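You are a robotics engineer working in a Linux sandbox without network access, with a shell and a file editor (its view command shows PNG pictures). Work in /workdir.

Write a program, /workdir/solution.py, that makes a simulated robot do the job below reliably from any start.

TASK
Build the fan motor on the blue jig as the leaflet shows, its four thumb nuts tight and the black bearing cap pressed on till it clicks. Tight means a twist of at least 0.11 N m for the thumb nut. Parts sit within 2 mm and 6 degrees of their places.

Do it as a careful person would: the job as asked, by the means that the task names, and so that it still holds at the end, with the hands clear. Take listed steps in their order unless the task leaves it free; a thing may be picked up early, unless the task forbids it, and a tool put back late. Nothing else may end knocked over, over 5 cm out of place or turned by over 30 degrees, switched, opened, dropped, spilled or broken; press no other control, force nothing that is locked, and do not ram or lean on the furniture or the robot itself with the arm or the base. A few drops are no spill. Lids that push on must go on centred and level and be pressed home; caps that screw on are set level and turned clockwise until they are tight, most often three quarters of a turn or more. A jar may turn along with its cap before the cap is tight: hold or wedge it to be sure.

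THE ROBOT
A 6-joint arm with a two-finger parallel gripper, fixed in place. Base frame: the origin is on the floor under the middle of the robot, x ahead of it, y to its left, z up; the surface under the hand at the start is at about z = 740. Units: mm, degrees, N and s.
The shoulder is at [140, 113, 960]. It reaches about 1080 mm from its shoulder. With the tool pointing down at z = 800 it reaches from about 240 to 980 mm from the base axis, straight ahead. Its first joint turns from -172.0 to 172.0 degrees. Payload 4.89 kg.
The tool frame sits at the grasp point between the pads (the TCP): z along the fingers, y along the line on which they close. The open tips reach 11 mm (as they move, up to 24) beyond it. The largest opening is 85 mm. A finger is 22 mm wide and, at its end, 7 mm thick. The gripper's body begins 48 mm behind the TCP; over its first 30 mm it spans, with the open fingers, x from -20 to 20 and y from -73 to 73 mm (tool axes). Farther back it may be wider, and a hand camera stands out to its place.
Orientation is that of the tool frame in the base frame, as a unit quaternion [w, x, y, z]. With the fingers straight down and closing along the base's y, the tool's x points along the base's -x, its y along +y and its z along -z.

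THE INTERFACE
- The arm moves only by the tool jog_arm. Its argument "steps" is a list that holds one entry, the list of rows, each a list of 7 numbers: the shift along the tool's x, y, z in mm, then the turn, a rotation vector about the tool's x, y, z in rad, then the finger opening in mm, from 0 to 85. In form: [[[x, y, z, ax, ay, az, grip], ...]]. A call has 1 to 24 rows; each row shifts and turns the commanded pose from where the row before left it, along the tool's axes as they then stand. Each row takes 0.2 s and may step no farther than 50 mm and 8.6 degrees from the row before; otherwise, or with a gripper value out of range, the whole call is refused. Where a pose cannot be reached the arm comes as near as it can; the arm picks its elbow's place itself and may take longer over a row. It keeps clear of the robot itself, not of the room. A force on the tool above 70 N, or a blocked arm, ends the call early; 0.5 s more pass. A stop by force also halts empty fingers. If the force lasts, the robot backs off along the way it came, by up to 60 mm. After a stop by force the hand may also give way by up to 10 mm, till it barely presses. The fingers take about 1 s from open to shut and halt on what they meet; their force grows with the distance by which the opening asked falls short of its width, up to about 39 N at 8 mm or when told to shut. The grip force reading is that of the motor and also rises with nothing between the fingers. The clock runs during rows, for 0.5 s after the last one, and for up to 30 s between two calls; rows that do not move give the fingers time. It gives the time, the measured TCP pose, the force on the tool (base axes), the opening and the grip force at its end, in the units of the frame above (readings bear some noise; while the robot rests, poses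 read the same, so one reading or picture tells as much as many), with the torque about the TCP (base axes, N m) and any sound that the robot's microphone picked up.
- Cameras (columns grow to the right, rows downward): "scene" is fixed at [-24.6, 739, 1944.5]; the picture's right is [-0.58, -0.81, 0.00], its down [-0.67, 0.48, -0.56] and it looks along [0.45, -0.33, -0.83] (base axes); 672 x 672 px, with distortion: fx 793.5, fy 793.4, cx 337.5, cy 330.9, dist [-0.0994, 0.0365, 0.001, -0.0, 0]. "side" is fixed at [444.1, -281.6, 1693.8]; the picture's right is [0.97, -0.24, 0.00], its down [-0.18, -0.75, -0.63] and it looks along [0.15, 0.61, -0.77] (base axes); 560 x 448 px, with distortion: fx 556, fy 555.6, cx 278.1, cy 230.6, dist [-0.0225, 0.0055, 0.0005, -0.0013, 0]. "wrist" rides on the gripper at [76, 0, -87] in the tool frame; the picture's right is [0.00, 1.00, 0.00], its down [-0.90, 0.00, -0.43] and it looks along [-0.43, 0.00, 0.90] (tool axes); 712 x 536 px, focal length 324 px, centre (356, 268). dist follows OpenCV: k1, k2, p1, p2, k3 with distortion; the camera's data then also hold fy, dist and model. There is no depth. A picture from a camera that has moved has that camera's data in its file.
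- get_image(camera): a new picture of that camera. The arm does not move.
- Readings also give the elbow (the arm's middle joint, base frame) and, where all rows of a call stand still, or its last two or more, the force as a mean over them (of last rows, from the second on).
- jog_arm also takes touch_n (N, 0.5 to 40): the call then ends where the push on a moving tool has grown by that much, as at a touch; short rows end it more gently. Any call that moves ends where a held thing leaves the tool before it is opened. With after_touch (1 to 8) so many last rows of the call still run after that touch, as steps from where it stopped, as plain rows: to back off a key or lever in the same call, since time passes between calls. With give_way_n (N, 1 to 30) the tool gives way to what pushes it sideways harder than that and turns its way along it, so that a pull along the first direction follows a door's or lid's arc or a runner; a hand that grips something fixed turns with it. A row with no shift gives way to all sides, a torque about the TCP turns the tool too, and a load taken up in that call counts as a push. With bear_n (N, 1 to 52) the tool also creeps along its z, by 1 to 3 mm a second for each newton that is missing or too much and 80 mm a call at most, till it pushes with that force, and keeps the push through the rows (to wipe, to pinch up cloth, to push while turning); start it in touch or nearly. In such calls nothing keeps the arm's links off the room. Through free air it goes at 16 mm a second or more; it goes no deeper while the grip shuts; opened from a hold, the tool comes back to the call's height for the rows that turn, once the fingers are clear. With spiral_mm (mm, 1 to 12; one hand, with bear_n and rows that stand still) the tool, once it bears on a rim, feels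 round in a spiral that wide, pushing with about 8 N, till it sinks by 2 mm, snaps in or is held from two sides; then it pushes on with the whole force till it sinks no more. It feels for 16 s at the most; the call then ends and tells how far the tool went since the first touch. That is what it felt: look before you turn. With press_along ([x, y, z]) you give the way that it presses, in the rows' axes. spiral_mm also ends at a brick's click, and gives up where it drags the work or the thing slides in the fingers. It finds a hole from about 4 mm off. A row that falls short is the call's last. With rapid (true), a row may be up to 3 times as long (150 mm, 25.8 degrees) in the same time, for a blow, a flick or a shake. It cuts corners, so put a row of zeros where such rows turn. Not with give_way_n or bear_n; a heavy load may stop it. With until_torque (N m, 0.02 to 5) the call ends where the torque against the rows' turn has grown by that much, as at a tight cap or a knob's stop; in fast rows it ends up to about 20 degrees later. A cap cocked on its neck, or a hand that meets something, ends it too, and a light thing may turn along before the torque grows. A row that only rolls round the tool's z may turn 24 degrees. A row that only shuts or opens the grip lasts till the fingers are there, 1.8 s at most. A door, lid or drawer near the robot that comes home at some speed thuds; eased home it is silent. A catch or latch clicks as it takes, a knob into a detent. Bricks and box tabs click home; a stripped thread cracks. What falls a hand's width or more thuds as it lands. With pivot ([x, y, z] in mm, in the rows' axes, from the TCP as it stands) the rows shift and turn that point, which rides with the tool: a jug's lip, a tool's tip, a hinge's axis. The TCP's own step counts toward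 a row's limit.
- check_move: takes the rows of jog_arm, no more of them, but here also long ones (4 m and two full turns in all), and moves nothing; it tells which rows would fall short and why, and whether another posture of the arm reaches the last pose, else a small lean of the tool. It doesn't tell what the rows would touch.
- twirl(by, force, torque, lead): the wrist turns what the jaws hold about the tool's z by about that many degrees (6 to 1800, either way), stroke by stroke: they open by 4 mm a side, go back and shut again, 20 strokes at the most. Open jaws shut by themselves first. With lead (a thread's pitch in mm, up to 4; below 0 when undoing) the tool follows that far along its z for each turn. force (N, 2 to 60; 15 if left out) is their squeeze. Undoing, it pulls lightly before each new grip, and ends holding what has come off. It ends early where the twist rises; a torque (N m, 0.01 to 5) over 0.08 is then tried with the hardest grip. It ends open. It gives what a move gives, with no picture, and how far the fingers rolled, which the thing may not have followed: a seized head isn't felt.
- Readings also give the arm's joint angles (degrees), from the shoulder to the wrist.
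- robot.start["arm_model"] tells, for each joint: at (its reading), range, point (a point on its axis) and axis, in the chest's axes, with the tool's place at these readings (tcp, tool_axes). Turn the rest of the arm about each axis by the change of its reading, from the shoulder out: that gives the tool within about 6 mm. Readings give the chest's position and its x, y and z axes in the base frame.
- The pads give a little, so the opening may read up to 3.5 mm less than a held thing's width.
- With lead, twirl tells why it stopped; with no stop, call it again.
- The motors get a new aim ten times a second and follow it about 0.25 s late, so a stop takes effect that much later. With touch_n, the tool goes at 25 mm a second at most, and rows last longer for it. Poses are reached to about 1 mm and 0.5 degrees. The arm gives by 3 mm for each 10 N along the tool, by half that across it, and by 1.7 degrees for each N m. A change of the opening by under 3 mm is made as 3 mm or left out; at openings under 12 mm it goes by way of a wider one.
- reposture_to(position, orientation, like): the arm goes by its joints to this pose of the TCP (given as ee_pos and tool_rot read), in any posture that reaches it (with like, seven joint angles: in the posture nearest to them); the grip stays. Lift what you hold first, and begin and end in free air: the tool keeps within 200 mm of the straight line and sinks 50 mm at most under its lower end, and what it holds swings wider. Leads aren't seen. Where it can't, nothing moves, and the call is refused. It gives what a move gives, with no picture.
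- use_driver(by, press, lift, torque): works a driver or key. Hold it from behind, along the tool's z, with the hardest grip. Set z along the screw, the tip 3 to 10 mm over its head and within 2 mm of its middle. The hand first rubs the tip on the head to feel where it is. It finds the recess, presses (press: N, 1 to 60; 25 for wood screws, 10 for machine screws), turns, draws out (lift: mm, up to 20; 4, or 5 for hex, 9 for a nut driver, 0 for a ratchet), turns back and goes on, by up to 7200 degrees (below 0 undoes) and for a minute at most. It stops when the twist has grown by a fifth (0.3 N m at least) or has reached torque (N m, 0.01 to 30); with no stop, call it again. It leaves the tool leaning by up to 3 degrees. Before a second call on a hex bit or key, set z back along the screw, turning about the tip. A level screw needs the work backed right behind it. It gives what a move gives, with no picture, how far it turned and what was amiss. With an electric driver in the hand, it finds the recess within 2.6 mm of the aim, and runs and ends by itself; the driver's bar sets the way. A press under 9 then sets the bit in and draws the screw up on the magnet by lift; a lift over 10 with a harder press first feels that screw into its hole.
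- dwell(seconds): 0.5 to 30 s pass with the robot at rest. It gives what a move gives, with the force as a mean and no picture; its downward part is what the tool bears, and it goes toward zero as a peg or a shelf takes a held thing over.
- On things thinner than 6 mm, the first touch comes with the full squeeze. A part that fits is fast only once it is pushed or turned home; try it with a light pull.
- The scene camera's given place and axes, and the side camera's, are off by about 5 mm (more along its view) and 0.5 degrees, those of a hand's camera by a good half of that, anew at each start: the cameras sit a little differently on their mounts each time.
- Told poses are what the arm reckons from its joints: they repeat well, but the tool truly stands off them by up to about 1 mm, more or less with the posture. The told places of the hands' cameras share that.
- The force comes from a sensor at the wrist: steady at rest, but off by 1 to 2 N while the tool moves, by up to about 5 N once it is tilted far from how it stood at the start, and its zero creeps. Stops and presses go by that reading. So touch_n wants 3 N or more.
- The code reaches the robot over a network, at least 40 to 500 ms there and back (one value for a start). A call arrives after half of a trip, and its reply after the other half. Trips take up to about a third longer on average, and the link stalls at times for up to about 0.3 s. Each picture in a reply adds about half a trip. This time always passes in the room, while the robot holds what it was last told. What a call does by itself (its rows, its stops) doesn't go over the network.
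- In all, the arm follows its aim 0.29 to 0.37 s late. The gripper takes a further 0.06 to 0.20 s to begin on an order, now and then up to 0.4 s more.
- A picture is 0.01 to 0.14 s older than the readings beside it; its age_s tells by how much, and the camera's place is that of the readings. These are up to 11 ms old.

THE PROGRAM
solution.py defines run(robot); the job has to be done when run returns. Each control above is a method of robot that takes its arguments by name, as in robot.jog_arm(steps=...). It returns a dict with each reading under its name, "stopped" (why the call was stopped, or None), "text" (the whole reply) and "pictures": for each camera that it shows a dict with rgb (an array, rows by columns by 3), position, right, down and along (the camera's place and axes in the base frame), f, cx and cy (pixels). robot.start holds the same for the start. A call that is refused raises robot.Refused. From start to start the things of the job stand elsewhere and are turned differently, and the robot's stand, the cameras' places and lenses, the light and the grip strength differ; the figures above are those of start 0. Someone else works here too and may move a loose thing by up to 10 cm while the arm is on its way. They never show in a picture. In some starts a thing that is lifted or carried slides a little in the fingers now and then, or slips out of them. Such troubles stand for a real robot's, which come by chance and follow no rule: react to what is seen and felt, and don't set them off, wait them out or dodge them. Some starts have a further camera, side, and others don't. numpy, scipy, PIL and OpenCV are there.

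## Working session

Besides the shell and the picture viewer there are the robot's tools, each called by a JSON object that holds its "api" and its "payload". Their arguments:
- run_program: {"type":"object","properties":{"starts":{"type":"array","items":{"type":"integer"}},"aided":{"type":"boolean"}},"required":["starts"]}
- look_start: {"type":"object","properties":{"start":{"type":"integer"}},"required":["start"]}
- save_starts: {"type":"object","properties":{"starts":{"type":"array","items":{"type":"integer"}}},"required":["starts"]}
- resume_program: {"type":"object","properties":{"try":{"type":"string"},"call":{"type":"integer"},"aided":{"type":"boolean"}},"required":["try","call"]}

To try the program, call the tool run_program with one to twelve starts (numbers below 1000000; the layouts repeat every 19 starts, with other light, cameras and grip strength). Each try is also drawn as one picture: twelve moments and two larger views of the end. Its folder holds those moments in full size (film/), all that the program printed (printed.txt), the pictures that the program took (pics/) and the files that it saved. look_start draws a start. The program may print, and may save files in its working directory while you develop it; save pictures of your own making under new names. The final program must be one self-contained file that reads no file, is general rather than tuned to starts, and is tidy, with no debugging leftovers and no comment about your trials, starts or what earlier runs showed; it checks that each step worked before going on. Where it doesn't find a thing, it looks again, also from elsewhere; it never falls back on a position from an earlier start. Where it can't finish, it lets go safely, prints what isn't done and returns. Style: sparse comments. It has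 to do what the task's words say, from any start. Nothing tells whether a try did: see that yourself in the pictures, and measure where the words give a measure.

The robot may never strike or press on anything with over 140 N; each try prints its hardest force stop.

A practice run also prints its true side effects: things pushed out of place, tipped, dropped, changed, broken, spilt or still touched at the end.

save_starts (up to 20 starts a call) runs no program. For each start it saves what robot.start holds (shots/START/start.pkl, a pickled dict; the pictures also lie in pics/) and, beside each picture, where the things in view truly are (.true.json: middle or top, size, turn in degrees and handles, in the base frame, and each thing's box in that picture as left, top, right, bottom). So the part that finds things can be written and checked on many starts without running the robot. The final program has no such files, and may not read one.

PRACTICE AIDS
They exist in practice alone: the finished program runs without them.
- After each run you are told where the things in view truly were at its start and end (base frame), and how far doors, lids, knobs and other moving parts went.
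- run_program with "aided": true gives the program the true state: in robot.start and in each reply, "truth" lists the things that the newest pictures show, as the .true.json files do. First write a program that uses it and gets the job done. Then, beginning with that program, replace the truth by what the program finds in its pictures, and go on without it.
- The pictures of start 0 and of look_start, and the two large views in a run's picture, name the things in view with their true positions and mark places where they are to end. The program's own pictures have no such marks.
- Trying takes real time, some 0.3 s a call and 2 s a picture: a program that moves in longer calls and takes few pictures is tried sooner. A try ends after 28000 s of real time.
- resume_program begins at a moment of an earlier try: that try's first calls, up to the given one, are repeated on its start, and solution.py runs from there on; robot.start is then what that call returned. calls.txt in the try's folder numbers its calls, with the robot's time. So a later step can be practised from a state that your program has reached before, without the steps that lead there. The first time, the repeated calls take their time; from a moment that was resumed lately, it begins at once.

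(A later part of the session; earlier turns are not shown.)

{"api": "run_program", "payload": {"starts": [200,201,202,203,204,205,206,207,208,209,210,211]}}

```text
start 200: the program ran to its end; ended at 779 s after 428 calls; force stops 0; side effects: none; picture: runs/032_start200/film.png
truly, at the start (base frame, mm): motor jig middle [670.0, 315.0, 752.0], turned -90.0 degrees; rear end shield middle [591.0, 514.0, 776.0], turned -84.0 degrees; wound stator middle [699.0, 526.0, 762.0], turned -84.0 degrees; rotor middle [706.0, 70.0, 798.0], turned -90.0 degrees; spacer sleeve middle [706.0, 132.0, 749.0], turned -90.0 degrees; front end shield middle [689.0, 621.0, 754.0], turned -84.0 degrees; felt oil ring middle [557.0, 631.0, 750.0], turned -84.0 degrees; bronze bush middle [640.0, 132.0, 753.0], turned -90.0 degrees; felt oil ring middle [606.0, 588.0, 750.0], turned -84.0 degrees; bronze bush middle [640.0, 70.0, 753.0], turned -90.0 degrees; bearing cap middle [706.0, 8.0, 754.0], turned -90.0 degrees; thumb nut middle [574.0, 132.0, 751.0], turned -90.0 degrees; thumb nut middle [574.0, 70.0, 751.0], turned -90.0 degrees; thumb nut middle [574.0, 8.0, 751.0], turned -90.0 degrees; thumb nut middle [640.0, 8.0, 751.0], turned -90.0 degrees; rotor tray middle [640.0, 70.0, 751.0], turned -90.0 degrees
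truly, at the end (base frame, mm): motor jig middle [670.0, 315.0, 752.0], turned -90.0 degrees; rear end shield middle [670.0, 315.0, 790.0], turned -91.0 degrees; wound stator middle [671.0, 315.0, 790.0], turned -91.0 degrees; rotor middle [671.0, 315.0, 815.0], turned -91.0 degrees; spacer sleeve middle [671.0, 315.0, 806.0], turned -91.0 degrees; front end shield middle [671.0, 315.0, 810.0], turned -91.0 degrees; felt oil ring middle [671.0, 315.0, 821.0], turned -81.0 degrees; bronze bush middle [671.0, 315.0, 770.0], turned -88.0 degrees; felt oil ring middle [670.0, 315.0, 767.0], turned -84.0 degrees; bronze bush middle [671.0, 315.0, 824.0], turned -91.0 degrees; bearing cap middle [670.0, 315.0, 826.0], turned -91.0 degrees; thumb nut middle [693.0, 292.0, 822.0], turned -126.0 degrees; thumb nut middle [647.0, 338.0, 822.0], turned -132.0 degrees; thumb nut middle [647.0, 292.0, 822.0], turned -46.0 degrees; thumb nut middle [693.0, 338.0, 822.0], turned -47.0 degrees; motor leaflet middle [981.0, 308.0, 873.0], turned -87.0 degrees
The motor is built, with its four nuts tight and its cap clicked home.

start 201: the program ran to its end; ended at 1069 s after 532 calls; force stops 0; side effects: none; picture: runs/032_start201/film.png
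truly, at the start (base frame, mm): motor jig middle [670.0, 215.0, 752.0], turned -90.0 degrees; rear end shield middle [568.0, 433.0, 776.0], turned -90.0 degrees; wound stator middle [676.0, 433.0, 762.0], turned -90.0 degrees; rotor middle [706.0, -30.0, 798.0], turned -90.0 degrees; spacer sleeve middle [706.0, 32.0, 749.0], turned -90.0 degrees; front end shield middle [676.0, 529.0, 754.0], turned -90.0 degrees; felt oil ring middle [546.0, 553.0, 750.0], turned -90.0 degrees; bronze bush middle [640.0, 32.0, 753.0], turned -90.0 degrees; felt oil ring middle [590.0, 505.0, 750.0], turned -90.0 degrees; bronze bush middle [640.0, -30.0, 753.0], turned -90.0 degrees; bearing cap middle [706.0, -92.0, 754.0], turned -90.0 degrees; thumb nut middle [574.0, 32.0, 751.0], turned -90.0 degrees; thumb nut middle [574.0, -30.0, 751.0], turned -90.0 degrees; thumb nut middle [574.0, -92.0, 751.0], turned -90.0 degrees; thumb nut middle [640.0, -92.0, 751.0], turned -90.0 degrees; rotor tray middle [640.0, -30.0, 751.0], turned -90.0 degrees
truly, at the end (base frame, mm): motor jig middle [670.0, 215.0, 752.0], turned -90.0 degrees; rear end shield middle [670.0, 215.0, 790.0], turned -91.0 degrees; wound stator middle [670.0, 216.0, 790.0], turned -91.0 degrees; rotor middle [670.0, 215.0, 815.0], turned -90.0 degrees; spacer sleeve middle [669.0, 216.0, 806.0], turned -91.0 degrees; front end shield middle [670.0, 216.0, 810.0], turned -91.0 degrees; felt oil ring middle [669.0, 215.0, 821.0], turned -91.0 degrees; bronze bush middle [670.0, 215.0, 770.0], turned 37.0 degrees; felt oil ring middle [670.0, 215.0, 767.0], turned 37.0 degrees; bronze bush middle [669.0, 215.0, 824.0], turned -91.0 degrees; bearing cap middle [670.0, 215.0, 826.0], turned -91.0 degrees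; thumb nut middle [692.0, 192.0, 822.0], turned -141.0 degrees; thumb nut middle [647.0, 238.0, 822.0], turned -118.0 degrees; thumb nut middle [646.0, 192.0, 822.0], turned -45.0 degrees; thumb nut middle [693.0, 238.0, 822.0], turned -44.0 degrees; motor leaflet middle [971.0, 213.0, 873.0], turned -103.0 degrees
The motor is built, with its four nuts tight and its cap clicked home.

start 202: the program ran to its end; ended at 932 s after 437 calls; force stops 0; side effects: none; picture: runs/032_start202/film.png
truly, at the start (base frame, mm): motor jig middle [670.0, 265.0, 752.0], turned -90.0 degrees; rear end shield middle [569.0, 481.0, 776.0], turned -92.0 degrees; wound stator middle [677.0, 478.0, 762.0], turned -92.0 degrees; rotor middle [706.0, 20.0, 798.0], turned -90.0 degrees; spacer sleeve middle [706.0, 82.0, 749.0], turned -90.0 degrees; front end shield middle [680.0, 574.0, 754.0], turned -92.0 degrees; felt oil ring middle [551.0, 601.0, 750.0], turned -92.0 degrees; bronze bush middle [640.0, 82.0, 753.0], turned -90.0 degrees; felt oil ring middle [593.0, 552.0, 750.0], turned -92.0 degrees; bronze bush middle [640.0, 20.0, 753.0], turned -90.0 degrees; bearing cap middle [706.0, -42.0, 754.0], turned -90.0 degrees; thumb nut middle [574.0, 82.0, 751.0], turned -90.0 degrees; thumb nut middle [574.0, 20.0, 751.0], turned -90.0 degrees; thumb nut middle [574.0, -42.0, 751.0], turned -90.0 degrees; thumb nut middle [640.0, -42.0, 751.0], turned -90.0 degrees; rotor tray middle [640.0, 20.0, 751.0], turned -90.0 degrees
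truly, at the end (base frame, mm): motor jig middle [670.0, 265.0, 752.0], turned -90.0 degrees; rear end shield middle [670.0, 265.0, 790.0], turned -91.0 degrees; wound stator middle [669.0, 265.0, 790.0], turned -91.0 degrees; rotor middle [669.0, 265.0, 815.0], turned -90.0 degrees; spacer sleeve middle [669.0, 265.0, 806.0], turned -91.0 degrees; front end shield middle [670.0, 265.0, 810.0], turned -91.0 degrees; felt oil ring middle [669.0, 265.0, 821.0], turned -92.0 degrees; bronze bush middle [669.0, 265.0, 770.0], turned -90.0 degrees; felt oil ring middle [670.0, 265.0, 767.0], turned -95.0 degrees; bronze bush middle [670.0, 265.0, 824.0], turned -90.0 degrees; bearing cap middle [670.0, 265.0, 826.0], turned -91.0 degrees; thumb nut middle [693.0, 242.0, 822.0], turned -130.0 degrees; thumb nut middle [647.0, 288.0, 822.0], turned -126.0 degrees; thumb nut middle [647.0, 242.0, 822.0], turned -45.0 degrees; thumb nut middle [693.0, 288.0, 822.0], turned -49.0 degrees; motor leaflet middle [942.0, 257.0, 873.0], turned -97.0 degrees
The motor is built, with its four nuts tight and its cap clicked home.

start 203: the program ran to its end; ended at 967 s after 459 calls; force stops 0; side effects: none; picture: runs/032_start203/film.png
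truly, at the start (base frame, mm): motor jig middle [820.0, 315.0, 752.0], turned -90.0 degrees; rear end shield middle [732.0, 494.0, 776.0], turned -85.0 degrees; wound stator middle [840.0, 504.0, 762.0], turned -85.0 degrees; rotor middle [856.0, 70.0, 798.0], turned -90.0 degrees; spacer sleeve middle [856.0, 132.0, 749.0], turned -90.0 degrees; front end shield middle [831.0, 600.0, 754.0], turned -85.0 degrees; felt oil ring middle [700.0, 612.0, 750.0], turned -85.0 degrees; bronze bush middle [790.0, 132.0, 753.0], turned -90.0 degrees; felt oil ring middle [748.0, 568.0, 750.0], turned -85.0 degrees; bronze bush middle [790.0, 70.0, 753.0], turned -90.0 degrees; bearing cap middle [856.0, 8.0, 754.0], turned -90.0 degrees; thumb nut middle [724.0, 132.0, 751.0], turned -90.0 degrees; thumb nut middle [724.0, 70.0, 751.0], turned -90.0 degrees; thumb nut middle [724.0, 8.0, 751.0], turned -90.0 degrees; thumb nut middle [790.0, 8.0, 751.0], turned -90.0 degrees
truly, at the end (base frame, mm): motor jig middle [820.0, 315.0, 752.0], turned -90.0 degrees; rear end shield middle [820.0, 315.0, 790.0], turned -91.0 degrees; wound stator middle [820.0, 315.0, 790.0], turned -91.0 degrees; rotor middle [821.0, 315.0, 815.0], turned -91.0 degrees; spacer sleeve middle [821.0, 316.0, 806.0], turned -91.0 degrees; front end shield middle [820.0, 315.0, 810.0], turned -91.0 degrees; felt oil ring middle [820.0, 315.0, 821.0], turned -78.0 degrees; bronze bush middle [821.0, 315.0, 770.0], turned -94.0 degrees; felt oil ring middle [820.0, 315.0, 767.0], turned -84.0 degrees; bronze bush middle [821.0, 315.0, 824.0], turned -91.0 degrees; bearing cap middle [820.0, 315.0, 826.0], turned -91.0 degrees; thumb nut middle [797.0, 338.0, 822.0], turned -126.0 degrees; thumb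 nut middle [843.0, 292.0, 822.0], turned -118.0 degrees; thumb nut middle [797.0, 292.0, 822.0], turned -37.0 degrees; thumb nut middle [843.0, 338.0, 822.0], turned -40.0 degrees; motor casting tray middle [782.0, 547.0, 746.0], turned -85.0 degrees
The motor is built, with its four nuts tight and its cap clicked home.

start 204: the program ran to its end; ended at 786 s after 458 calls; force stops 0; side effects: none; picture: runs/032_start204/film.png
truly, at the start (base frame, mm): motor jig middle [820.0, 315.0, 752.0], turned -90.0 degrees; rear end shield middle [709.0, 516.0, 776.0], turned -94.0 degrees; wound stator middle [817.0, 508.0, 762.0], turned -94.0 degrees; rotor middle [856.0, 70.0, 798.0], turned -90.0 degrees; spacer sleeve middle [856.0, 132.0, 749.0], turned -90.0 degrees; front end shield middle [824.0, 604.0, 754.0], turned -94.0 degrees; felt oil ring middle [696.0, 637.0, 750.0], turned -94.0 degrees; bronze bush middle [790.0, 132.0, 753.0], turned -90.0 degrees; felt oil ring middle [736.0, 586.0, 750.0], turned -94.0 degrees; bronze bush middle [790.0, 70.0, 753.0], turned -90.0 degrees; bearing cap middle [856.0, 8.0, 754.0], turned -90.0 degrees; thumb nut middle [724.0, 132.0, 751.0], turned -90.0 degrees; thumb nut middle [724.0, 70.0, 751.0], turned -90.0 degrees; thumb nut middle [724.0, 8.0, 751.0], turned -90.0 degrees; thumb nut middle [790.0, 8.0, 751.0], turned -90.0 degrees; rotor tray middle [790.0, 70.0, 751.0], turned -90.0 degrees
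truly, at the end (base frame, mm): motor jig middle [820.0, 315.0, 752.0], turned -90.0 degrees; rear end shield middle [820.0, 315.0, 790.0], turned -91.0 degrees; wound stator middle [820.0, 315.0, 790.0], turned -91.0 degrees; rotor middle [820.0, 315.0, 815.0], turned -91.0 degrees; spacer sleeve middle [821.0, 315.0, 806.0], turned -92.0 degrees; front end shield middle [820.0, 315.0, 810.0], turned -91.0 degrees; bronze bush middle [820.0, 315.0, 770.0], turned -91.0 degrees; felt oil ring middle [820.0, 315.0, 767.0], turned -95.0 degrees; bronze bush middle [820.0, 315.0, 824.0], turned -91.0 degrees; bearing cap middle [820.0, 315.0, 826.0], turned -91.0 degrees; thumb nut middle [843.0, 292.0, 822.0], turned -128.0 degrees; thumb nut middle [797.0, 338.0, 822.0], turned -169.0 degrees; thumb nut middle [797.0, 292.0, 822.0], turned -40.0 degrees; thumb nut middle [843.0, 338.0, 822.0], turned -51.0 degrees; motor leaflet middle [1085.0, 301.0, 873.0], turned -87.0 degrees; rotor tray middle [790.0, 70.0, 751.0], turned -90.0 degrees
The motor is built, with its four nuts tight and its cap clicked home.

start 205: the program ran to its end; ended at 836 s after 461 calls; force stops 0; side effects: none; picture: runs/032_start205/film.png
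truly, at the start (base frame, mm): motor jig middle [820.0, 215.0, 752.0], turned -90.0 degrees; rear end shield middle [708.0, 419.0, 776.0], turned -98.0 degrees; wound stator middle [815.0, 404.0, 762.0], turned -98.0 degrees; rotor middle [856.0, -30.0, 798.0], turned -90.0 degrees; spacer sleeve middle [856.0, 32.0, 749.0], turned -90.0 degrees; front end shield middle [828.0, 499.0, 754.0], turned -98.0 degrees; felt oil ring middle [703.0, 541.0, 750.0], turned -98.0 degrees; bronze bush middle [790.0, 32.0, 753.0], turned -90.0 degrees; felt oil ring middle [740.0, 488.0, 750.0], turned -98.0 degrees; bronze bush middle [790.0, -30.0, 753.0], turned -90.0 degrees; bearing cap middle [856.0, -92.0, 754.0], turned -90.0 degrees; thumb nut middle [724.0, 32.0, 751.0], turned -90.0 degrees; thumb nut middle [724.0, -30.0, 751.0], turned -90.0 degrees; thumb nut middle [724.0, -92.0, 751.0], turned -90.0 degrees; thumb nut middle [790.0, -92.0, 751.0], turned -90.0 degrees; rotor tray middle [790.0, -30.0, 751.0], turned -90.0 degrees
truly, at the end (base frame, mm): motor jig middle [820.0, 215.0, 752.0], turned -90.0 degrees; rear end shield middle [820.0, 215.0, 790.0], turned -91.0 degrees; wound stator middle [819.0, 215.0, 790.0], turned -91.0 degrees; rotor middle [820.0, 215.0, 815.0], turned -91.0 degrees; spacer sleeve middle [820.0, 215.0, 806.0], turned -91.0 degrees; front end shield middle [820.0, 215.0, 810.0], turned -91.0 degrees; felt oil ring middle [820.0, 215.0, 821.0], turned -101.0 degrees; bronze bush middle [820.0, 215.0, 770.0], turned -91.0 degrees; felt oil ring middle [820.0, 215.0, 767.0], turned -101.0 degrees; bronze bush middle [820.0, 215.0, 824.0], turned -90.0 degrees; bearing cap middle [820.0, 215.0, 826.0], turned -91.0 degrees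; thumb nut middle [843.0, 192.0, 822.0], turned -129.0 degrees; thumb nut middle [797.0, 238.0, 822.0], turned -124.0 degrees; thumb nut middle [797.0, 192.0, 822.0], turned -38.0 degrees; thumb nut middle [843.0, 238.0, 822.0], turned -39.0 degrees; motor leaflet middle [1091.0, 234.0, 873.0], turned -80.0 degrees
The motor is built, with its four nuts tight and its cap clicked home.

start 206: the program ran to its end; ended at 783 s after 429 calls; force stops 0; side effects: none; picture: runs/032_start206/film.png
truly, at the start (base frame, mm): motor jig middle [670.0, 265.0, 752.0], turned -90.0 degrees; rear end shield middle [564.0, 483.0, 776.0], turned -95.0 degrees; wound stator middle [672.0, 474.0, 762.0], turned -95.0 degrees; rotor middle [706.0, 20.0, 798.0], turned -90.0 degrees; spacer sleeve middle [706.0, 82.0, 749.0], turned -90.0 degrees; front end shield middle [679.0, 570.0, 754.0], turned -95.0 degrees; felt oil ring middle [552.0, 604.0, 750.0], turned -95.0 degrees; bronze bush middle [640.0, 82.0, 753.0], turned -90.0 degrees; felt oil ring middle [592.0, 553.0, 750.0], turned -95.0 degrees; bronze bush middle [640.0, 20.0, 753.0], turned -90.0 degrees; bearing cap middle [706.0, -42.0, 754.0], turned -90.0 degrees; thumb nut middle [574.0, 82.0, 751.0], turned -90.0 degrees; thumb nut middle [574.0, 20.0, 751.0], turned -90.0 degrees; thumb nut middle [574.0, -42.0, 751.0], turned -90.0 degrees; thumb nut middle [640.0, -42.0, 751.0], turned -90.0 degrees; rotor tray middle [640.0, 20.0, 751.0], turned -90.0 degrees
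truly, at the end (base frame, mm): motor jig middle [670.0, 265.0, 752.0], turned -90.0 degrees; rear end shield middle [670.0, 265.0, 790.0], turned -91.0 degrees; wound stator middle [670.0, 265.0, 790.0], turned -91.0 degrees; rotor middle [670.0, 265.0, 815.0], turned -91.0 degrees; spacer sleeve middle [670.0, 265.0, 806.0], turned -91.0 degrees; front end shield middle [670.0, 265.0, 810.0], turned -91.0 degrees; felt oil ring middle [670.0, 264.0, 821.0], turned -91.0 degrees; bronze bush middle [670.0, 265.0, 770.0], turned -90.0 degrees; felt oil ring middle [670.0, 265.0, 767.0], turned -96.0 degrees; bronze bush middle [671.0, 265.0, 824.0], turned -90.0 degrees; bearing cap middle [670.0, 265.0, 826.0], turned -90.0 degrees; thumb nut middle [693.0, 242.0, 822.0], turned -139.0 degrees; thumb nut middle [647.0, 288.0, 822.0], turned -122.0 degrees; thumb nut middle [647.0, 242.0, 822.0], turned -62.0 degrees; thumb nut middle [693.0, 288.0, 822.0], turned -43.0 degrees; motor leaflet middle [954.0, 265.0, 873.0], turned -108.0 degrees
The motor is built, with its four nuts tight and its cap clicked home.

start 207: the program ran to its end; ended at 284 s after 92 calls; force stops 0; side effects: none; picture: runs/032_start207/film.png
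truly, at the start (base frame, mm): motor jig middle [620.0, 215.0, 752.0], turned -90.0 degrees; rear end shield middle [520.0, 431.0, 776.0], turned -95.0 degrees; wound stator middle [627.0, 422.0, 762.0], turned -95.0 degrees; rotor middle [656.0, -30.0, 798.0], turned -90.0 degrees; spacer sleeve middle [656.0, 32.0, 749.0], turned -90.0 degrees; front end shield middle [636.0, 517.0, 754.0], turned -95.0 degrees; felt oil ring middle [509.0, 553.0, 750.0], turned -95.0 degrees; bronze bush middle [590.0, 32.0, 753.0], turned -90.0 degrees; felt oil ring middle [548.0, 501.0, 750.0], turned -95.0 degrees; bronze bush middle [590.0, -30.0, 753.0], turned -90.0 degrees; bearing cap middle [656.0, -92.0, 754.0], turned -90.0 degrees; thumb nut middle [524.0, 32.0, 751.0], turned -90.0 degrees; thumb nut middle [524.0, -30.0, 751.0], turned -90.0 degrees; thumb nut middle [524.0, -92.0, 751.0], turned -90.0 degrees; thumb nut middle [590.0, -92.0, 751.0], turned -90.0 degrees; motor casting tray middle [578.0, 474.0, 746.0], turned -95.0 degrees
truly, at the end (base frame, mm): motor jig middle [620.0, 215.0, 752.0], turned -90.0 degrees; rear end shield middle [730.0, 259.0, 772.0], turned -133.0 degrees; wound stator middle [627.0, 422.0, 762.0], turned -95.0 degrees; rotor middle [656.0, -30.0, 798.0], turned -90.0 degrees; spacer sleeve middle [656.0, 32.0, 749.0], turned -90.0 degrees; front end shield middle [636.0, 517.0, 754.0], turned -95.0 degrees; felt oil ring middle [509.0, 553.0, 750.0], turned -95.0 degrees; bronze bush middle [590.0, 32.0, 753.0], turned -90.0 degrees; felt oil ring middle [687.0, 142.0, 751.0], turned -16.0 degrees; bronze bush middle [590.0, -30.0, 753.0], turned -90.0 degrees; bearing cap middle [656.0, -92.0, 754.0], turned -90.0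 degrees; thumb nut middle [524.0, 32.0, 751.0], turned -90.0 degrees; thumb nut middle [524.0, -30.0, 751.0], turned -90.0 degrees; thumb nut middle [524.0, -92.0, 751.0], turned -90.0 degrees; thumb nut middle [590.0, -92.0, 751.0], turned -90.0 degrees; motor leaflet middle [911.0, 210.0, 873.0], turned -81.0 degrees
Stopped: the motor was not seen on the jig. Not fitted: felt oil ring, bronze bush, wound stator, rotor, spacer sleeve, front end shield, thumb nut, thumb nut, thumb nut, thumb nut, felt oil ring, bronze bush, bearing cap

start 208: the program ran to its end; ended at 903 s after 488 calls; force stops 0; side effects: none; picture: runs/032_start208/film.png
truly, at the start (base frame, mm): motor jig middle [770.0, 265.0, 752.0], turned -90.0 degrees; rear end shield middle [667.0, 468.0, 776.0], turned -101.0 degrees; wound stator middle [773.0, 448.0, 762.0], turned -101.0 degrees; rotor middle [804.0, 18.0, 798.0], turned -88.0 degrees; spacer sleeve middle [802.0, 79.0, 749.0], turned -88.0 degrees; front end shield middle [790.0, 543.0, 754.0], turned -101.0 degrees; felt oil ring middle [667.0, 590.0, 750.0], turned -101.0 degrees; bronze bush middle [736.0, 77.0, 753.0], turned -88.0 degrees; felt oil ring middle [701.0, 535.0, 750.0], turned -101.0 degrees; bronze bush middle [738.0, 15.0, 753.0], turned -88.0 degrees; bearing cap middle [806.0, -44.0, 754.0], turned -88.0 degrees; thumb nut middle [670.0, 75.0, 751.0], turned -88.0 degrees; thumb nut middle [672.0, 13.0, 751.0], turned -88.0 degrees; thumb nut middle [674.0, -49.0, 751.0], turned -88.0 degrees; thumb nut middle [740.0, -47.0, 751.0], turned -88.0 degrees
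truly, at the end (base frame, mm): motor jig middle [770.0, 265.0, 752.0], turned -90.0 degrees; rear end shield middle [770.0, 265.0, 790.0], turned -91.0 degrees; wound stator middle [770.0, 265.0, 790.0], turned -91.0 degrees; rotor middle [769.0, 264.0, 815.0], turned -89.0 degrees; spacer sleeve middle [769.0, 264.0, 806.0], turned -88.0 degrees; front end shield middle [770.0, 265.0, 810.0], turned -91.0 degrees; felt oil ring middle [769.0, 265.0, 821.0], turned -102.0 degrees; bronze bush middle [770.0, 264.0, 770.0], turned -89.0 degrees; felt oil ring middle [770.0, 265.0, 767.0], turned -108.0 degrees; bronze bush middle [769.0, 264.0, 824.0], turned -89.0 degrees; bearing cap middle [770.0, 265.0, 826.0], turned -90.0 degrees; thumb nut middle [793.0, 242.0, 822.0], turned -127.0 degrees; thumb nut middle [747.0, 288.0, 822.0], turned 121.0 degrees; thumb nut middle [747.0, 242.0, 822.0], turned -30.0 degrees; thumb nut middle [793.0, 288.0, 822.0], turned -47.0 degrees; motor leaflet middle [1063.0, 283.0, 873.0], turned -84.0 degrees
The motor is built, with its four nuts tight and its cap clicked home.

start 209: the program ran to its end; ended at 915 s after 389 calls; force stops 0; side effects: none; picture: runs/032_start209/film.png
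truly, at the start (base frame, mm): motor jig middle [670.0, 365.0, 752.0], turned -90.0 degrees; rear end shield middle [568.0, 571.0, 776.0], turned -95.0 degrees; wound stator middle [676.0, 561.0, 762.0], turned -95.0 degrees; rotor middle [706.0, 120.0, 798.0], turned -90.0 degrees; spacer sleeve middle [706.0, 182.0, 749.0], turned -90.0 degrees; front end shield middle [685.0, 656.0, 754.0], turned -95.0 degrees; felt oil ring middle [558.0, 693.0, 750.0], turned -95.0 degrees; bronze bush middle [640.0, 182.0, 753.0], turned -90.0 degrees; felt oil ring middle [597.0, 641.0, 750.0], turned -95.0 degrees; bronze bush middle [640.0, 120.0, 753.0], turned -90.0 degrees; bearing cap middle [706.0, 58.0, 754.0], turned -90.0 degrees; thumb nut middle [574.0, 182.0, 751.0], turned -90.0 degrees; thumb nut middle [574.0, 120.0, 751.0], turned -90.0 degrees; thumb nut middle [574.0, 58.0, 751.0], turned -90.0 degrees; thumb nut middle [640.0, 58.0, 751.0], turned -90.0 degrees; rotor tray middle [640.0, 120.0, 751.0], turned -90.0 degrees
truly, at the end (base frame, mm): motor jig middle [670.0, 365.0, 752.0], turned -90.0 degrees; rear end shield middle [618.0, 471.0, 778.0], turned -100.0 degrees; wound stator middle [671.0, 558.0, 762.0], turned -90.0 degrees; rotor middle [706.0, 120.0, 798.0], turned -90.0 degrees; spacer sleeve middle [706.0, 182.0, 749.0], turned -90.0 degrees; front end shield middle [685.0, 656.0, 754.0], turned -95.0 degrees; felt oil ring middle [558.0, 693.0, 750.0], turned -95.0 degrees; bronze bush middle [640.0, 182.0, 753.0], turned -90.0 degrees; felt oil ring middle [598.0, 641.0, 750.0], turned -95.0 degrees; bronze bush middle [640.0, 120.0, 753.0], turned -90.0 degrees; bearing cap middle [706.0, 58.0, 754.0], turned -90.0 degrees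; thumb nut middle [574.0, 182.0, 751.0], turned -90.0 degrees; thumb nut middle [574.0, 120.0, 751.0], turned -90.0 degrees; thumb nut middle [574.0, 58.0, 751.0], turned -90.0 degrees; thumb nut middle [640.0, 58.0, 751.0], turned -90.0 degrees; motor casting tray middle [627.0, 614.0, 746.0], turned -95.0 degrees
Stopped: the rear end shield could not be fitted. Not fitted: rear end shield, felt oil ring, bronze bush, wound stator, rotor, spacer sleeve, front end shield, thumb nut, thumb nut, thumb nut, thumb nut, felt oil ring, bronze bush, bearing cap

start 210: the program ran to its end; ended at 737 s after 427 calls; force stops 0; side effects: none; picture: runs/032_start210/film.png
truly, at the start (base frame, mm): motor jig middle [720.0, 265.0, 752.0], turned -90.0 degrees; rear end shield middle [630.0, 461.0, 776.0], turned -93.0 degrees; wound stator middle [738.0, 456.0, 762.0], turned -93.0 degrees; rotor middle [756.0, 20.0, 798.0], turned -90.0 degrees; spacer sleeve middle [756.0, 82.0, 749.0], turned -90.0 degrees; front end shield middle [743.0, 552.0, 754.0], turned -93.0 degrees; felt oil ring middle [614.0, 582.0, 750.0], turned -93.0 degrees; bronze bush middle [690.0, 82.0, 753.0], turned -90.0 degrees; felt oil ring middle [656.0, 532.0, 750.0], turned -93.0 degrees; bronze bush middle [690.0, 20.0, 753.0], turned -90.0 degrees; bearing cap middle [756.0, -42.0, 754.0], turned -90.0 degrees; thumb nut middle [624.0, 82.0, 751.0], turned -90.0 degrees; thumb nut middle [624.0, 20.0, 751.0], turned -90.0 degrees; thumb nut middle [624.0, -42.0, 751.0], turned -90.0 degrees; thumb nut middle [690.0, -42.0, 751.0], turned -90.0 degrees; rotor tray middle [690.0, 20.0, 751.0], turned -90.0 degrees
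truly, at the end (base frame, mm): motor jig middle [720.0, 265.0, 752.0], turned -90.0 degrees; rear end shield middle [720.0, 265.0, 790.0], turned -91.0 degrees; wound stator middle [720.0, 265.0, 790.0], turned -91.0 degrees; rotor middle [721.0, 265.0, 815.0], turned -91.0 degrees; spacer sleeve middle [721.0, 265.0, 806.0], turned -91.0 degrees; front end shield middle [720.0, 265.0, 810.0], turned -91.0 degrees; felt oil ring middle [720.0, 266.0, 821.0], turned -95.0 degrees; bronze bush middle [721.0, 265.0, 770.0], turned -62.0 degrees; felt oil ring middle [721.0, 265.0, 767.0], turned -64.0 degrees; bronze bush middle [721.0, 265.0, 824.0], turned -105.0 degrees; bearing cap middle [720.0, 265.0, 826.0], turned -91.0 degrees; thumb nut middle [743.0, 242.0, 822.0], turned -119.0 degrees; thumb nut middle [697.0, 288.0, 822.0], turned -124.0 degrees; thumb nut middle [697.0, 242.0, 822.0], turned -57.0 degrees; thumb nut middle [743.0, 288.0, 822.0], turned -39.0 degrees; motor leaflet middle [1020.0, 281.0, 873.0], turned -86.0 degrees
The motor is built, with its four nuts tight and its cap clicked home.

start 211: the program ran to its end; ended at 770 s after 428 calls; force stops 0; side effects: none; picture: runs/032_start211/film.png
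truly, at the start (base frame, mm): motor jig middle [670.0, 265.0, 752.0], turned -90.0 degrees; rear end shield middle [585.0, 451.0, 776.0], turned -84.0 degrees; wound stator middle [693.0, 462.0, 762.0], turned -84.0 degrees; rotor middle [706.0, 20.0, 798.0], turned -90.0 degrees; spacer sleeve middle [706.0, 82.0, 749.0], turned -90.0 degrees; front end shield middle [683.0, 558.0, 754.0], turned -84.0 degrees; felt oil ring middle [551.0, 568.0, 750.0], turned -84.0 degrees; bronze bush middle [640.0, 82.0, 753.0], turned -90.0 degrees; felt oil ring middle [600.0, 525.0, 750.0], turned -84.0 degrees; bronze bush middle [640.0, 20.0, 753.0], turned -90.0 degrees; bearing cap middle [706.0, -42.0, 754.0], turned -90.0 degrees; thumb nut middle [574.0, 82.0, 751.0], turned -90.0 degrees; thumb nut middle [574.0, 20.0, 751.0], turned -90.0 degrees; thumb nut middle [574.0, -42.0, 751.0], turned -90.0 degrees; thumb nut middle [640.0, -42.0, 751.0], turned -90.0 degrees; rotor tray middle [640.0, 20.0, 751.0], turned -90.0 degrees
truly, at the end (base frame, mm): motor jig middle [670.0, 265.0, 752.0], turned -90.0 degrees; rear end shield middle [670.0, 265.0, 790.0], turned -91.0 degrees; wound stator middle [670.0, 265.0, 790.0], turned -91.0 degrees; rotor middle [670.0, 265.0, 815.0], turned -91.0 degrees; spacer sleeve middle [670.0, 266.0, 806.0], turned -91.0 degrees; front end shield middle [670.0, 265.0, 810.0], turned -91.0 degrees; felt oil ring middle [670.0, 265.0, 821.0], turned -83.0 degrees; bronze bush middle [670.0, 265.0, 770.0], turned -91.0 degrees; felt oil ring middle [670.0, 265.0, 767.0], turned -83.0 degrees; bronze bush middle [670.0, 266.0, 824.0], turned -91.0 degrees; bearing cap middle [670.0, 265.0, 826.0], turned -91.0 degrees;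 thumb nut middle [693.0, 242.0, 822.0], turned -121.0 degrees; thumb nut middle [647.0, 288.0, 822.0], turned -122.0 degrees; thumb nut middle [647.0, 242.0, 822.0], turned -137.0 degrees; thumb nut middle [693.0, 288.0, 822.0], turned -41.0 degrees; rotor tray middle [640.0, 20.0, 751.0], turned -90.0 degrees
The motor is built, with its four nuts tight and its cap clicked home.
```

View /workdir/runs/032_start207/film.png

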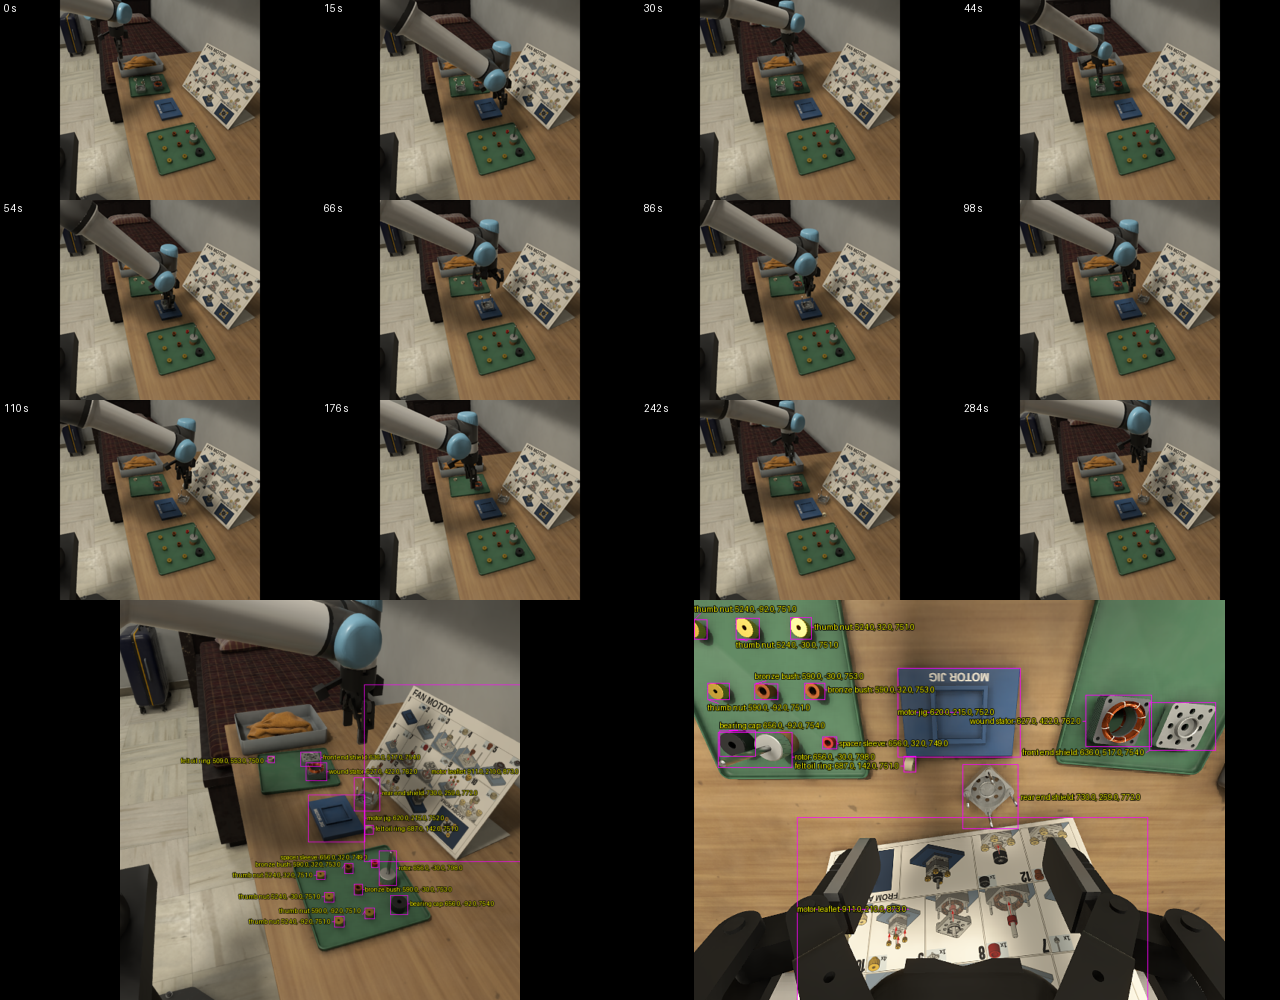

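View /workdir/runs/032_start209/film.png

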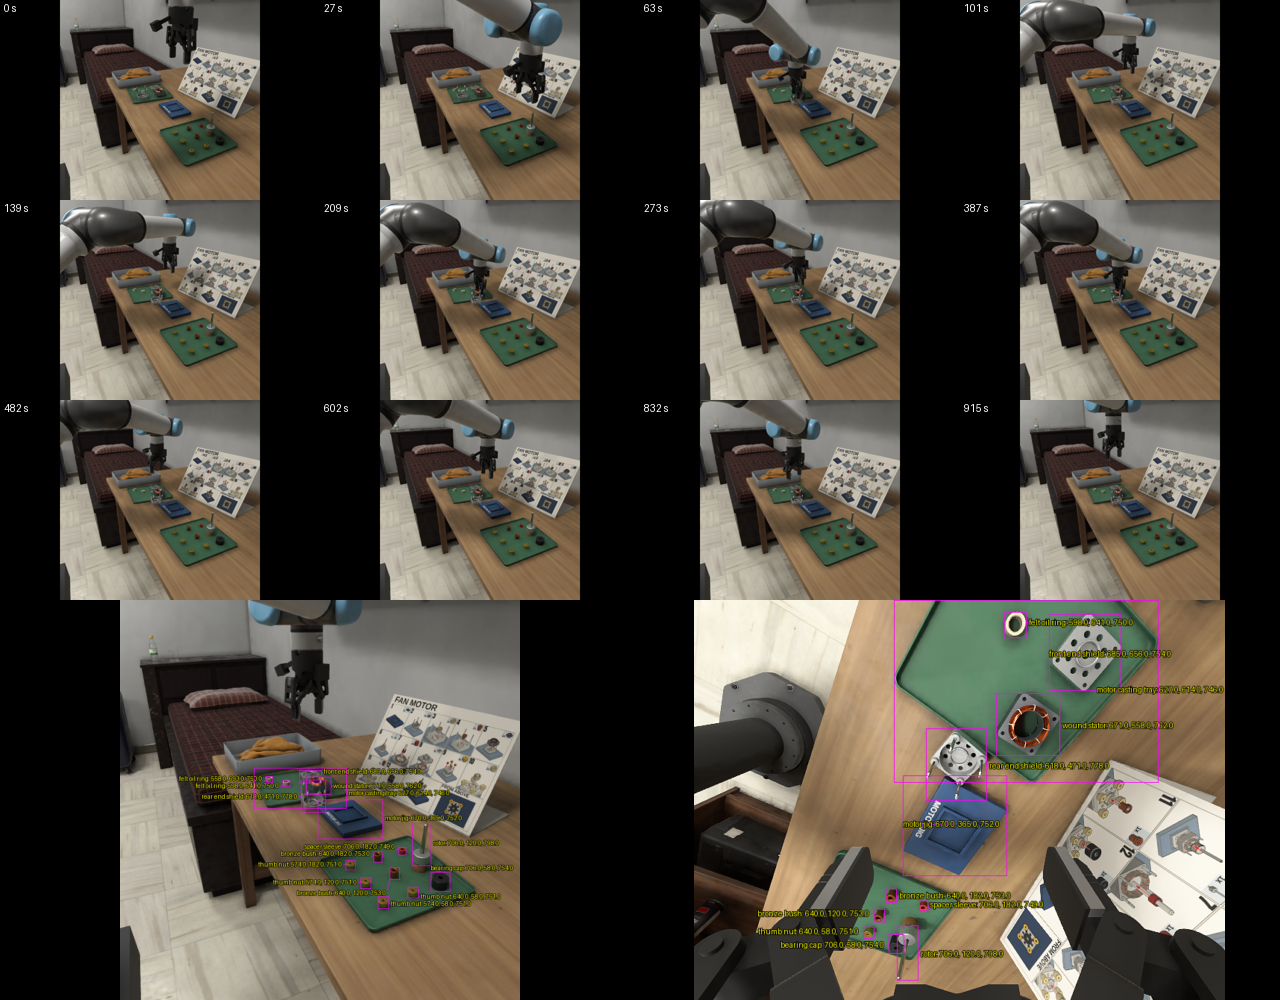

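```bash
cd /workdir; ls runs/032_start207 runs/032_start207/pics | head -70 | tr '\n' ' '; cut -c1-150 runs/032_start207/calls.txt | sed -n 20,95p
```

```text
runs/032_start207: calls.txt film film.png pics printed.txt solution.py  runs/032_start207/pics: 000_scene.json 000_scene.png 000_side.json 000_side.png 000_wrist.json 000_wrist.png 002_wrist.json 002_wrist.png 004_wrist.json 004_wrist.png 007_wrist.json 007_wrist.png 009_wrist.json 009_wrist.png 012_wrist.json 012_wrist.png 014_wrist.json 014_wrist.png 017_wrist.json 017_wrist.png 020_wrist.json 020_wrist.png 023_wrist.json 023_wrist.png 025_wrist.json 025_wrist.png 027_wrist.json 027_wrist.png 031_wrist.json 031_wrist.png 034_wrist.json 034_wrist.png 036_wrist.json 036_wrist.png 038_wrist.json 038_wrist.png 042_wrist.json 042_wrist.png 047_wrist.json 047_wrist.png 049_wrist.json 049_wrist.png 051_wrist.json 051_wrist.png 054_wrist.json 054_wrist.png 057_wrist.json 057_wrist.png 061_wrist.json 061_wrist.png 063_wrist.json 063_wrist.png 065_wrist.json 065_wrist.png 068_wrist.json 068_wrist.png 076_wrist.json 076_wrist.png 079_wrist.json 079_wrist.png 081_wrist.json 20 37.1 s get_image
21 39.4 s jog_arm
22 39.4 s get_image
23 43.5 s jog_arm
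24 46.8 s jog_arm
25 46.9 s get_image
26 49.0 s jog_arm
27 49.1 s get_image
28 51.3 s jog_arm
29 51.4 s get_image
30 53.2 s jog_arm
31 53.2 s get_image
32 54.3 s jog_arm
33 55.9 s jog_arm
34 55.9 s get_image
35 57.2 s jog_arm
36 58.7 s jog_arm
37 61.0 s jog_arm
38 61.1 s get_image
39 63.5 s jog_arm
40 63.6 s get_image
41 66.0 s jog_arm
42 66.0 s get_image
43 68.8 s jog_arm
44 68.9 s get_image
45 72.1 s jog_arm
46 72.2 s get_image
47 77.1 s jog_arm
48 78.3 s jog_arm
49 78.4 s get_image
50 80.5 s jog_arm
51 80.6 s get_image
52 83.2 s jog_arm
53 83.3 s get_image
54 85.7 s jog_arm
55 85.7 s get_image
56 87.2 s jog_arm
57 88.9 s jog_arm
58 89.8 s jog_arm
59 91.6 s jog_arm
60 93.1 s jog_arm
61 95.5 s jog_arm
62 95.5 s get_image
63 97.9 s jog_arm
64 98.0 s get_image
65 100.4 s jog_arm
66 100.5 s get_image
67 104.2 s jog_arm
68 104.2 s get_image
69 109.6 s jog_arm
70 109.7 s get_image
71 142.8 s jog_arm
72 142.8 s get_image
73 176.1 s jog_arm
74 176.2 s get_image
75 208.2 s jog_arm
76 208.3 s get_image
77 242.3 s jog_arm
78 242.4 s get_image
79 275.5 s jog_arm
80 275.6 s get_image
81 276.6 s jog_arm
82 276.7 s get_image
83 277.8 s jog_arm
84 277.8 s get_image
85 279.1 s jog_arm
86 279.2 s get_image
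87 280.2 s jog_arm
88 280.3 s get_image
89 281.3 s jog_arm
90 281.4 s get_image
91 282.5 s jog_arm
92 283.6 s jog_arm
```

```bash
cd /workdir && ls runs/032_start207/film runs/032_start207/pics | grep png | tr '\n' ' '; python3 - <<'E'
import cv2, numpy as np, glob
fs=sorted(glob.glob('runs/032_start207/pics/*_wrist.png'))
sel=[f for f in fs if 54<=int(f.split('/')[-1][:3])<=88][:12]
ims=[]
for f in sel:
    im=cv2.resize(cv2.imread(f),(474,357)); cv2.putText(im,f.split('/')[-1][:3],(4,16),0,0.6,(0,255,255),2); ims.append(im)
ims+= [np.zeros_like(ims[0])]*(-len(ims)%3)
cv2.imwrite('m.png',np.vstack([np.hstack(ims[i:i+3]) for i in range(0,len(ims),3)]))
E
```

```text
00_0s.png 01_15s.png 02_30s.png 03_44s.png 04_54s.png 05_66s.png 06_86s.png 07_98s.png 08_110s.png 09_176s.png 10_242s.png 11_284s.png 000_scene.png 000_side.png 000_wrist.png 002_wrist.png 004_wrist.png 007_wrist.png 009_wrist.png 012_wrist.png 014_wrist.png 017_wrist.png 020_wrist.png 023_wrist.png 025_wrist.png 027_wrist.png 031_wrist.png 034_wrist.png 036_wrist.png 038_wrist.png 042_wrist.png 047_wrist.png 049_wrist.png 051_wrist.png 054_wrist.png 057_wrist.png 061_wrist.png 063_wrist.png 065_wrist.png 068_wrist.png 076_wrist.png 079_wrist.png 081_wrist.png 084_wrist.png 086_wrist.png 090_wrist.png 093_wrist.png 096_wrist.png 099_wrist.png 102_wrist.png 104_wrist.png 106_wrist.png 108_wrist.png 110_wrist.png 112_wrist.png 
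```

View /workdir/m.png

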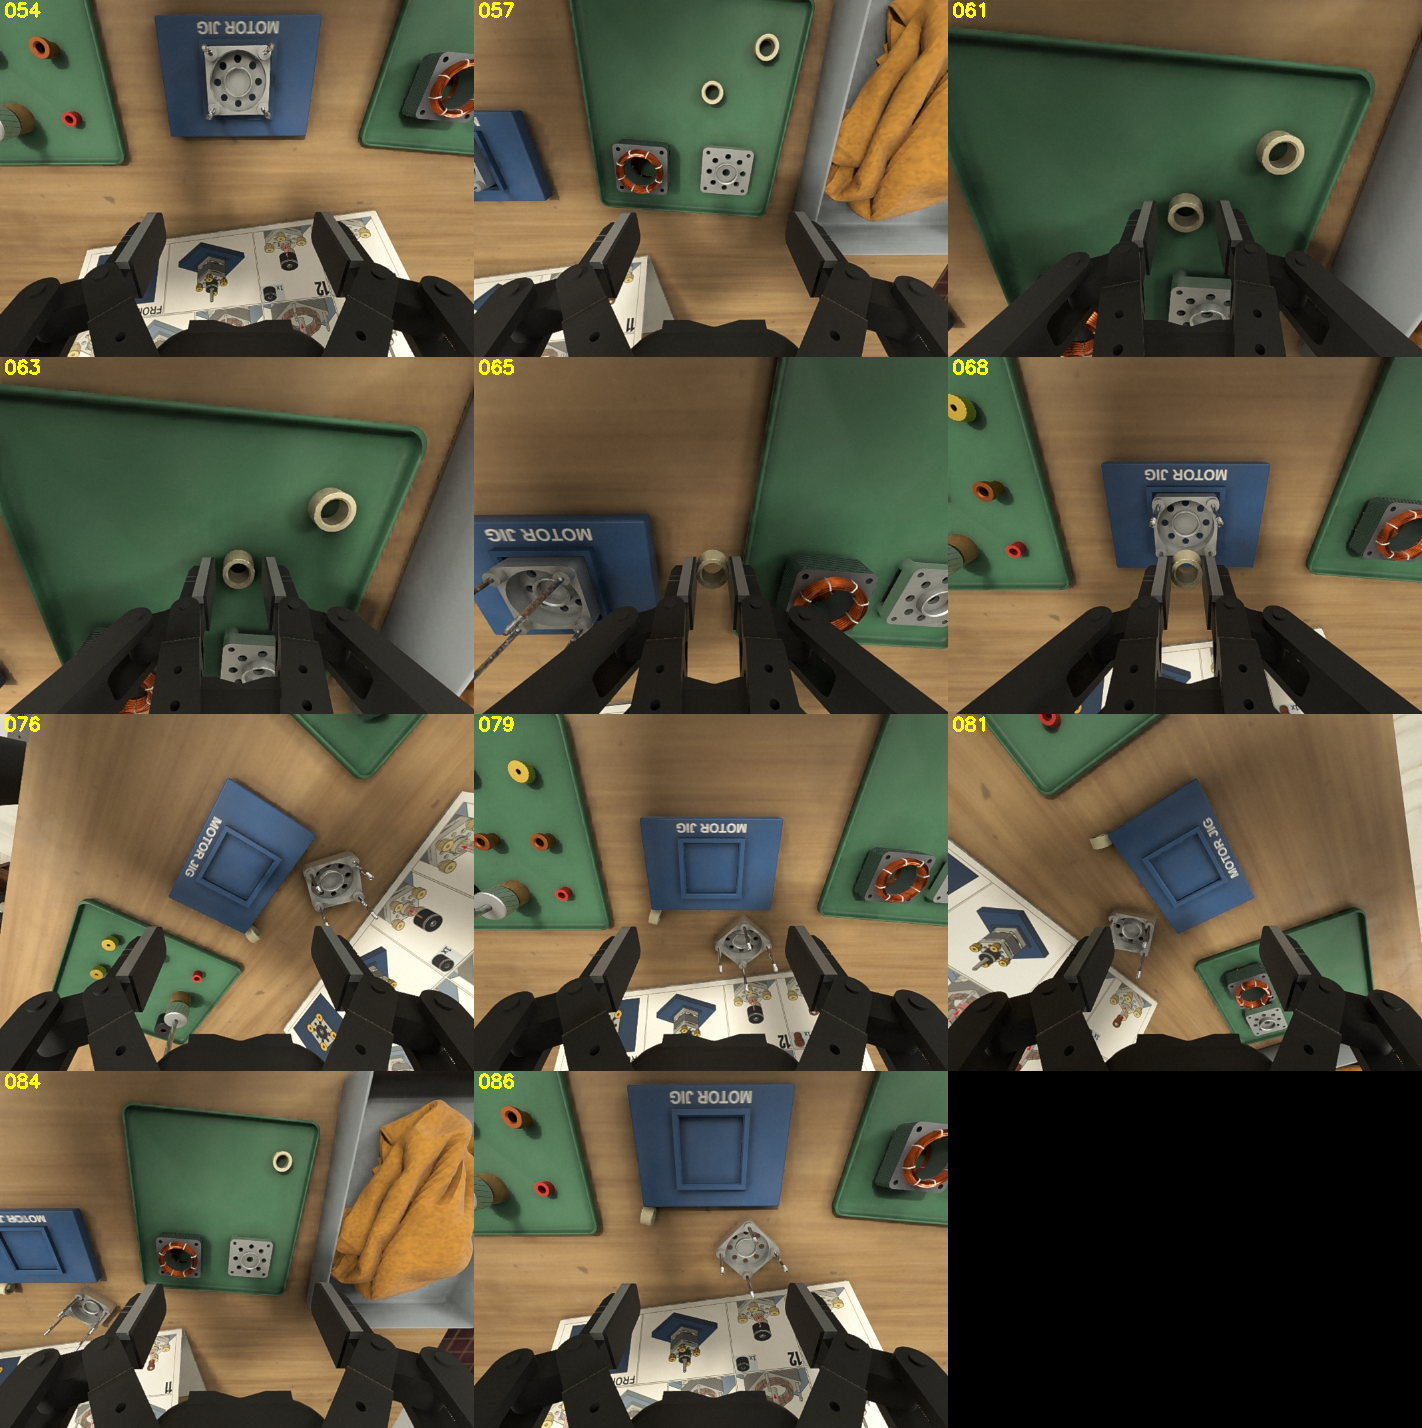

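```bash
cd /workdir && cat > solution.py <<'E'
def run(robot):
    print(robot.start['text'][:900])
    for t in robot.start.get('truth') or []:
        if t['name'] in ('rear end shield', 'felt oil ring'): print(t['name'], t['centre'], t['yaw'], t['tilt'])
    r = robot.get_image(camera='wrist')
    for t in r.get('truth') or []:
        if t['name'] in ('rear end shield', 'felt oil ring'): print(t['name'], t['centre'], t['yaw'], t['tilt'])
    robot.get_image(camera='side')
E
```

```text
(no output)
```

{"api": "resume_program", "payload": {"try": "032_start207", "call": 58, "aided": true}}

```text
start 207: the program ran to its end; ended at 90 s after 2 calls; force stops 0; side effects: mo rear is still touched; mo felt1 is still touched; picture: runs/033_start207/film.png
truly, at the start (base frame, mm): motor jig middle [620.0, 215.0, 752.0], turned -90.0 degrees; rear end shield middle [520.0, 431.0, 776.0], turned -95.0 degrees; wound stator middle [627.0, 422.0, 762.0], turned -95.0 degrees; rotor middle [656.0, -30.0, 798.0], turned -90.0 degrees; spacer sleeve middle [656.0, 32.0, 749.0], turned -90.0 degrees; front end shield middle [636.0, 517.0, 754.0], turned -95.0 degrees; felt oil ring middle [509.0, 553.0, 750.0], turned -95.0 degrees; bronze bush middle [590.0, 32.0, 753.0], turned -90.0 degrees; felt oil ring middle [548.0, 501.0, 750.0], turned -95.0 degrees; bronze bush middle [590.0, -30.0, 753.0], turned -90.0 degrees; bearing cap middle [656.0, -92.0, 754.0], turned -90.0 degrees; thumb nut middle [524.0, 32.0, 751.0], turned -90.0 degrees; thumb nut middle [524.0, -30.0, 751.0], turned -90.0 degrees; thumb nut middle [524.0, -92.0, 751.0], turned -90.0 degrees; thumb nut middle [590.0, -92.0, 751.0], turned -90.0 degrees; motor casting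 tray middle [578.0, 474.0, 746.0], turned -95.0 degrees
truly, at the end (base frame, mm): motor jig middle [620.0, 215.0, 752.0], turned -90.0 degrees; rear end shield middle [620.0, 215.0, 790.0], turned -89.0 degrees; wound stator middle [627.0, 422.0, 762.0], turned -95.0 degrees; rotor middle [656.0, -30.0, 798.0], turned -90.0 degrees; spacer sleeve middle [656.0, 32.0, 749.0], turned -90.0 degrees; front end shield middle [636.0, 517.0, 754.0], turned -95.0 degrees; felt oil ring middle [509.0, 553.0, 750.0], turned -95.0 degrees; bronze bush middle [590.0, 32.0, 753.0], turned -90.0 degrees; felt oil ring middle [620.0, 214.0, 767.0], turned -98.0 degrees; bronze bush middle [590.0, -30.0, 753.0], turned -90.0 degrees; bearing cap middle [656.0, -92.0, 754.0], turned -90.0 degrees; thumb nut middle [524.0, 32.0, 751.0], turned -90.0 degrees; thumb nut middle [524.0, -30.0, 751.0], turned -90.0 degrees; thumb nut middle [524.0, -92.0, 751.0], turned -90.0 degrees; thumb nut middle [590.0, -92.0, 751.0], turned -90.0 degrees; rotor tray middle [590.0, -30.0, 751.0], turned -90.0 degrees
t: 89.8
ee_pos: [619.2, 214.2, 791.4]
tool_rot: [-0.001, -0.005, 1.0, 0.003]
force: [-1.2, -0.4, 4.5]
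wrist_torque: [0.02, 0.01, 0.01]
gripper_width: 19.9
grasp_force: 2.8
joint angles: [7.9, 31.2, 0.0, 106.6, 137.7, 89.7, 7.3]
elbow: [276.8, 37.1, 1324.0]
joints allow a turn about the tool's z of: [160.0, -180.0]
chest position: [-0.2, 0.0, 959.9]
chest axes: [[1.0, 0.0, 0.0001], [0.0, 1.0, 0.0], [-0.0001, 0.0, 1.0]]
rear end shield [620.0, 215.0, 790.0] -89.0 0
felt oil ring [509.0, 553.0, 750.0] -95.0 0
felt oil ring [620.0, 214.0, 767.0] -98.0 0
rear end shield [620.0, 215.0, 790.0] -89.0 0
felt oil ring [509.0, 553.0, 750.0] -95.0 0
felt oil ring [620.0, 214.0, 767.0] -98.0 0
```

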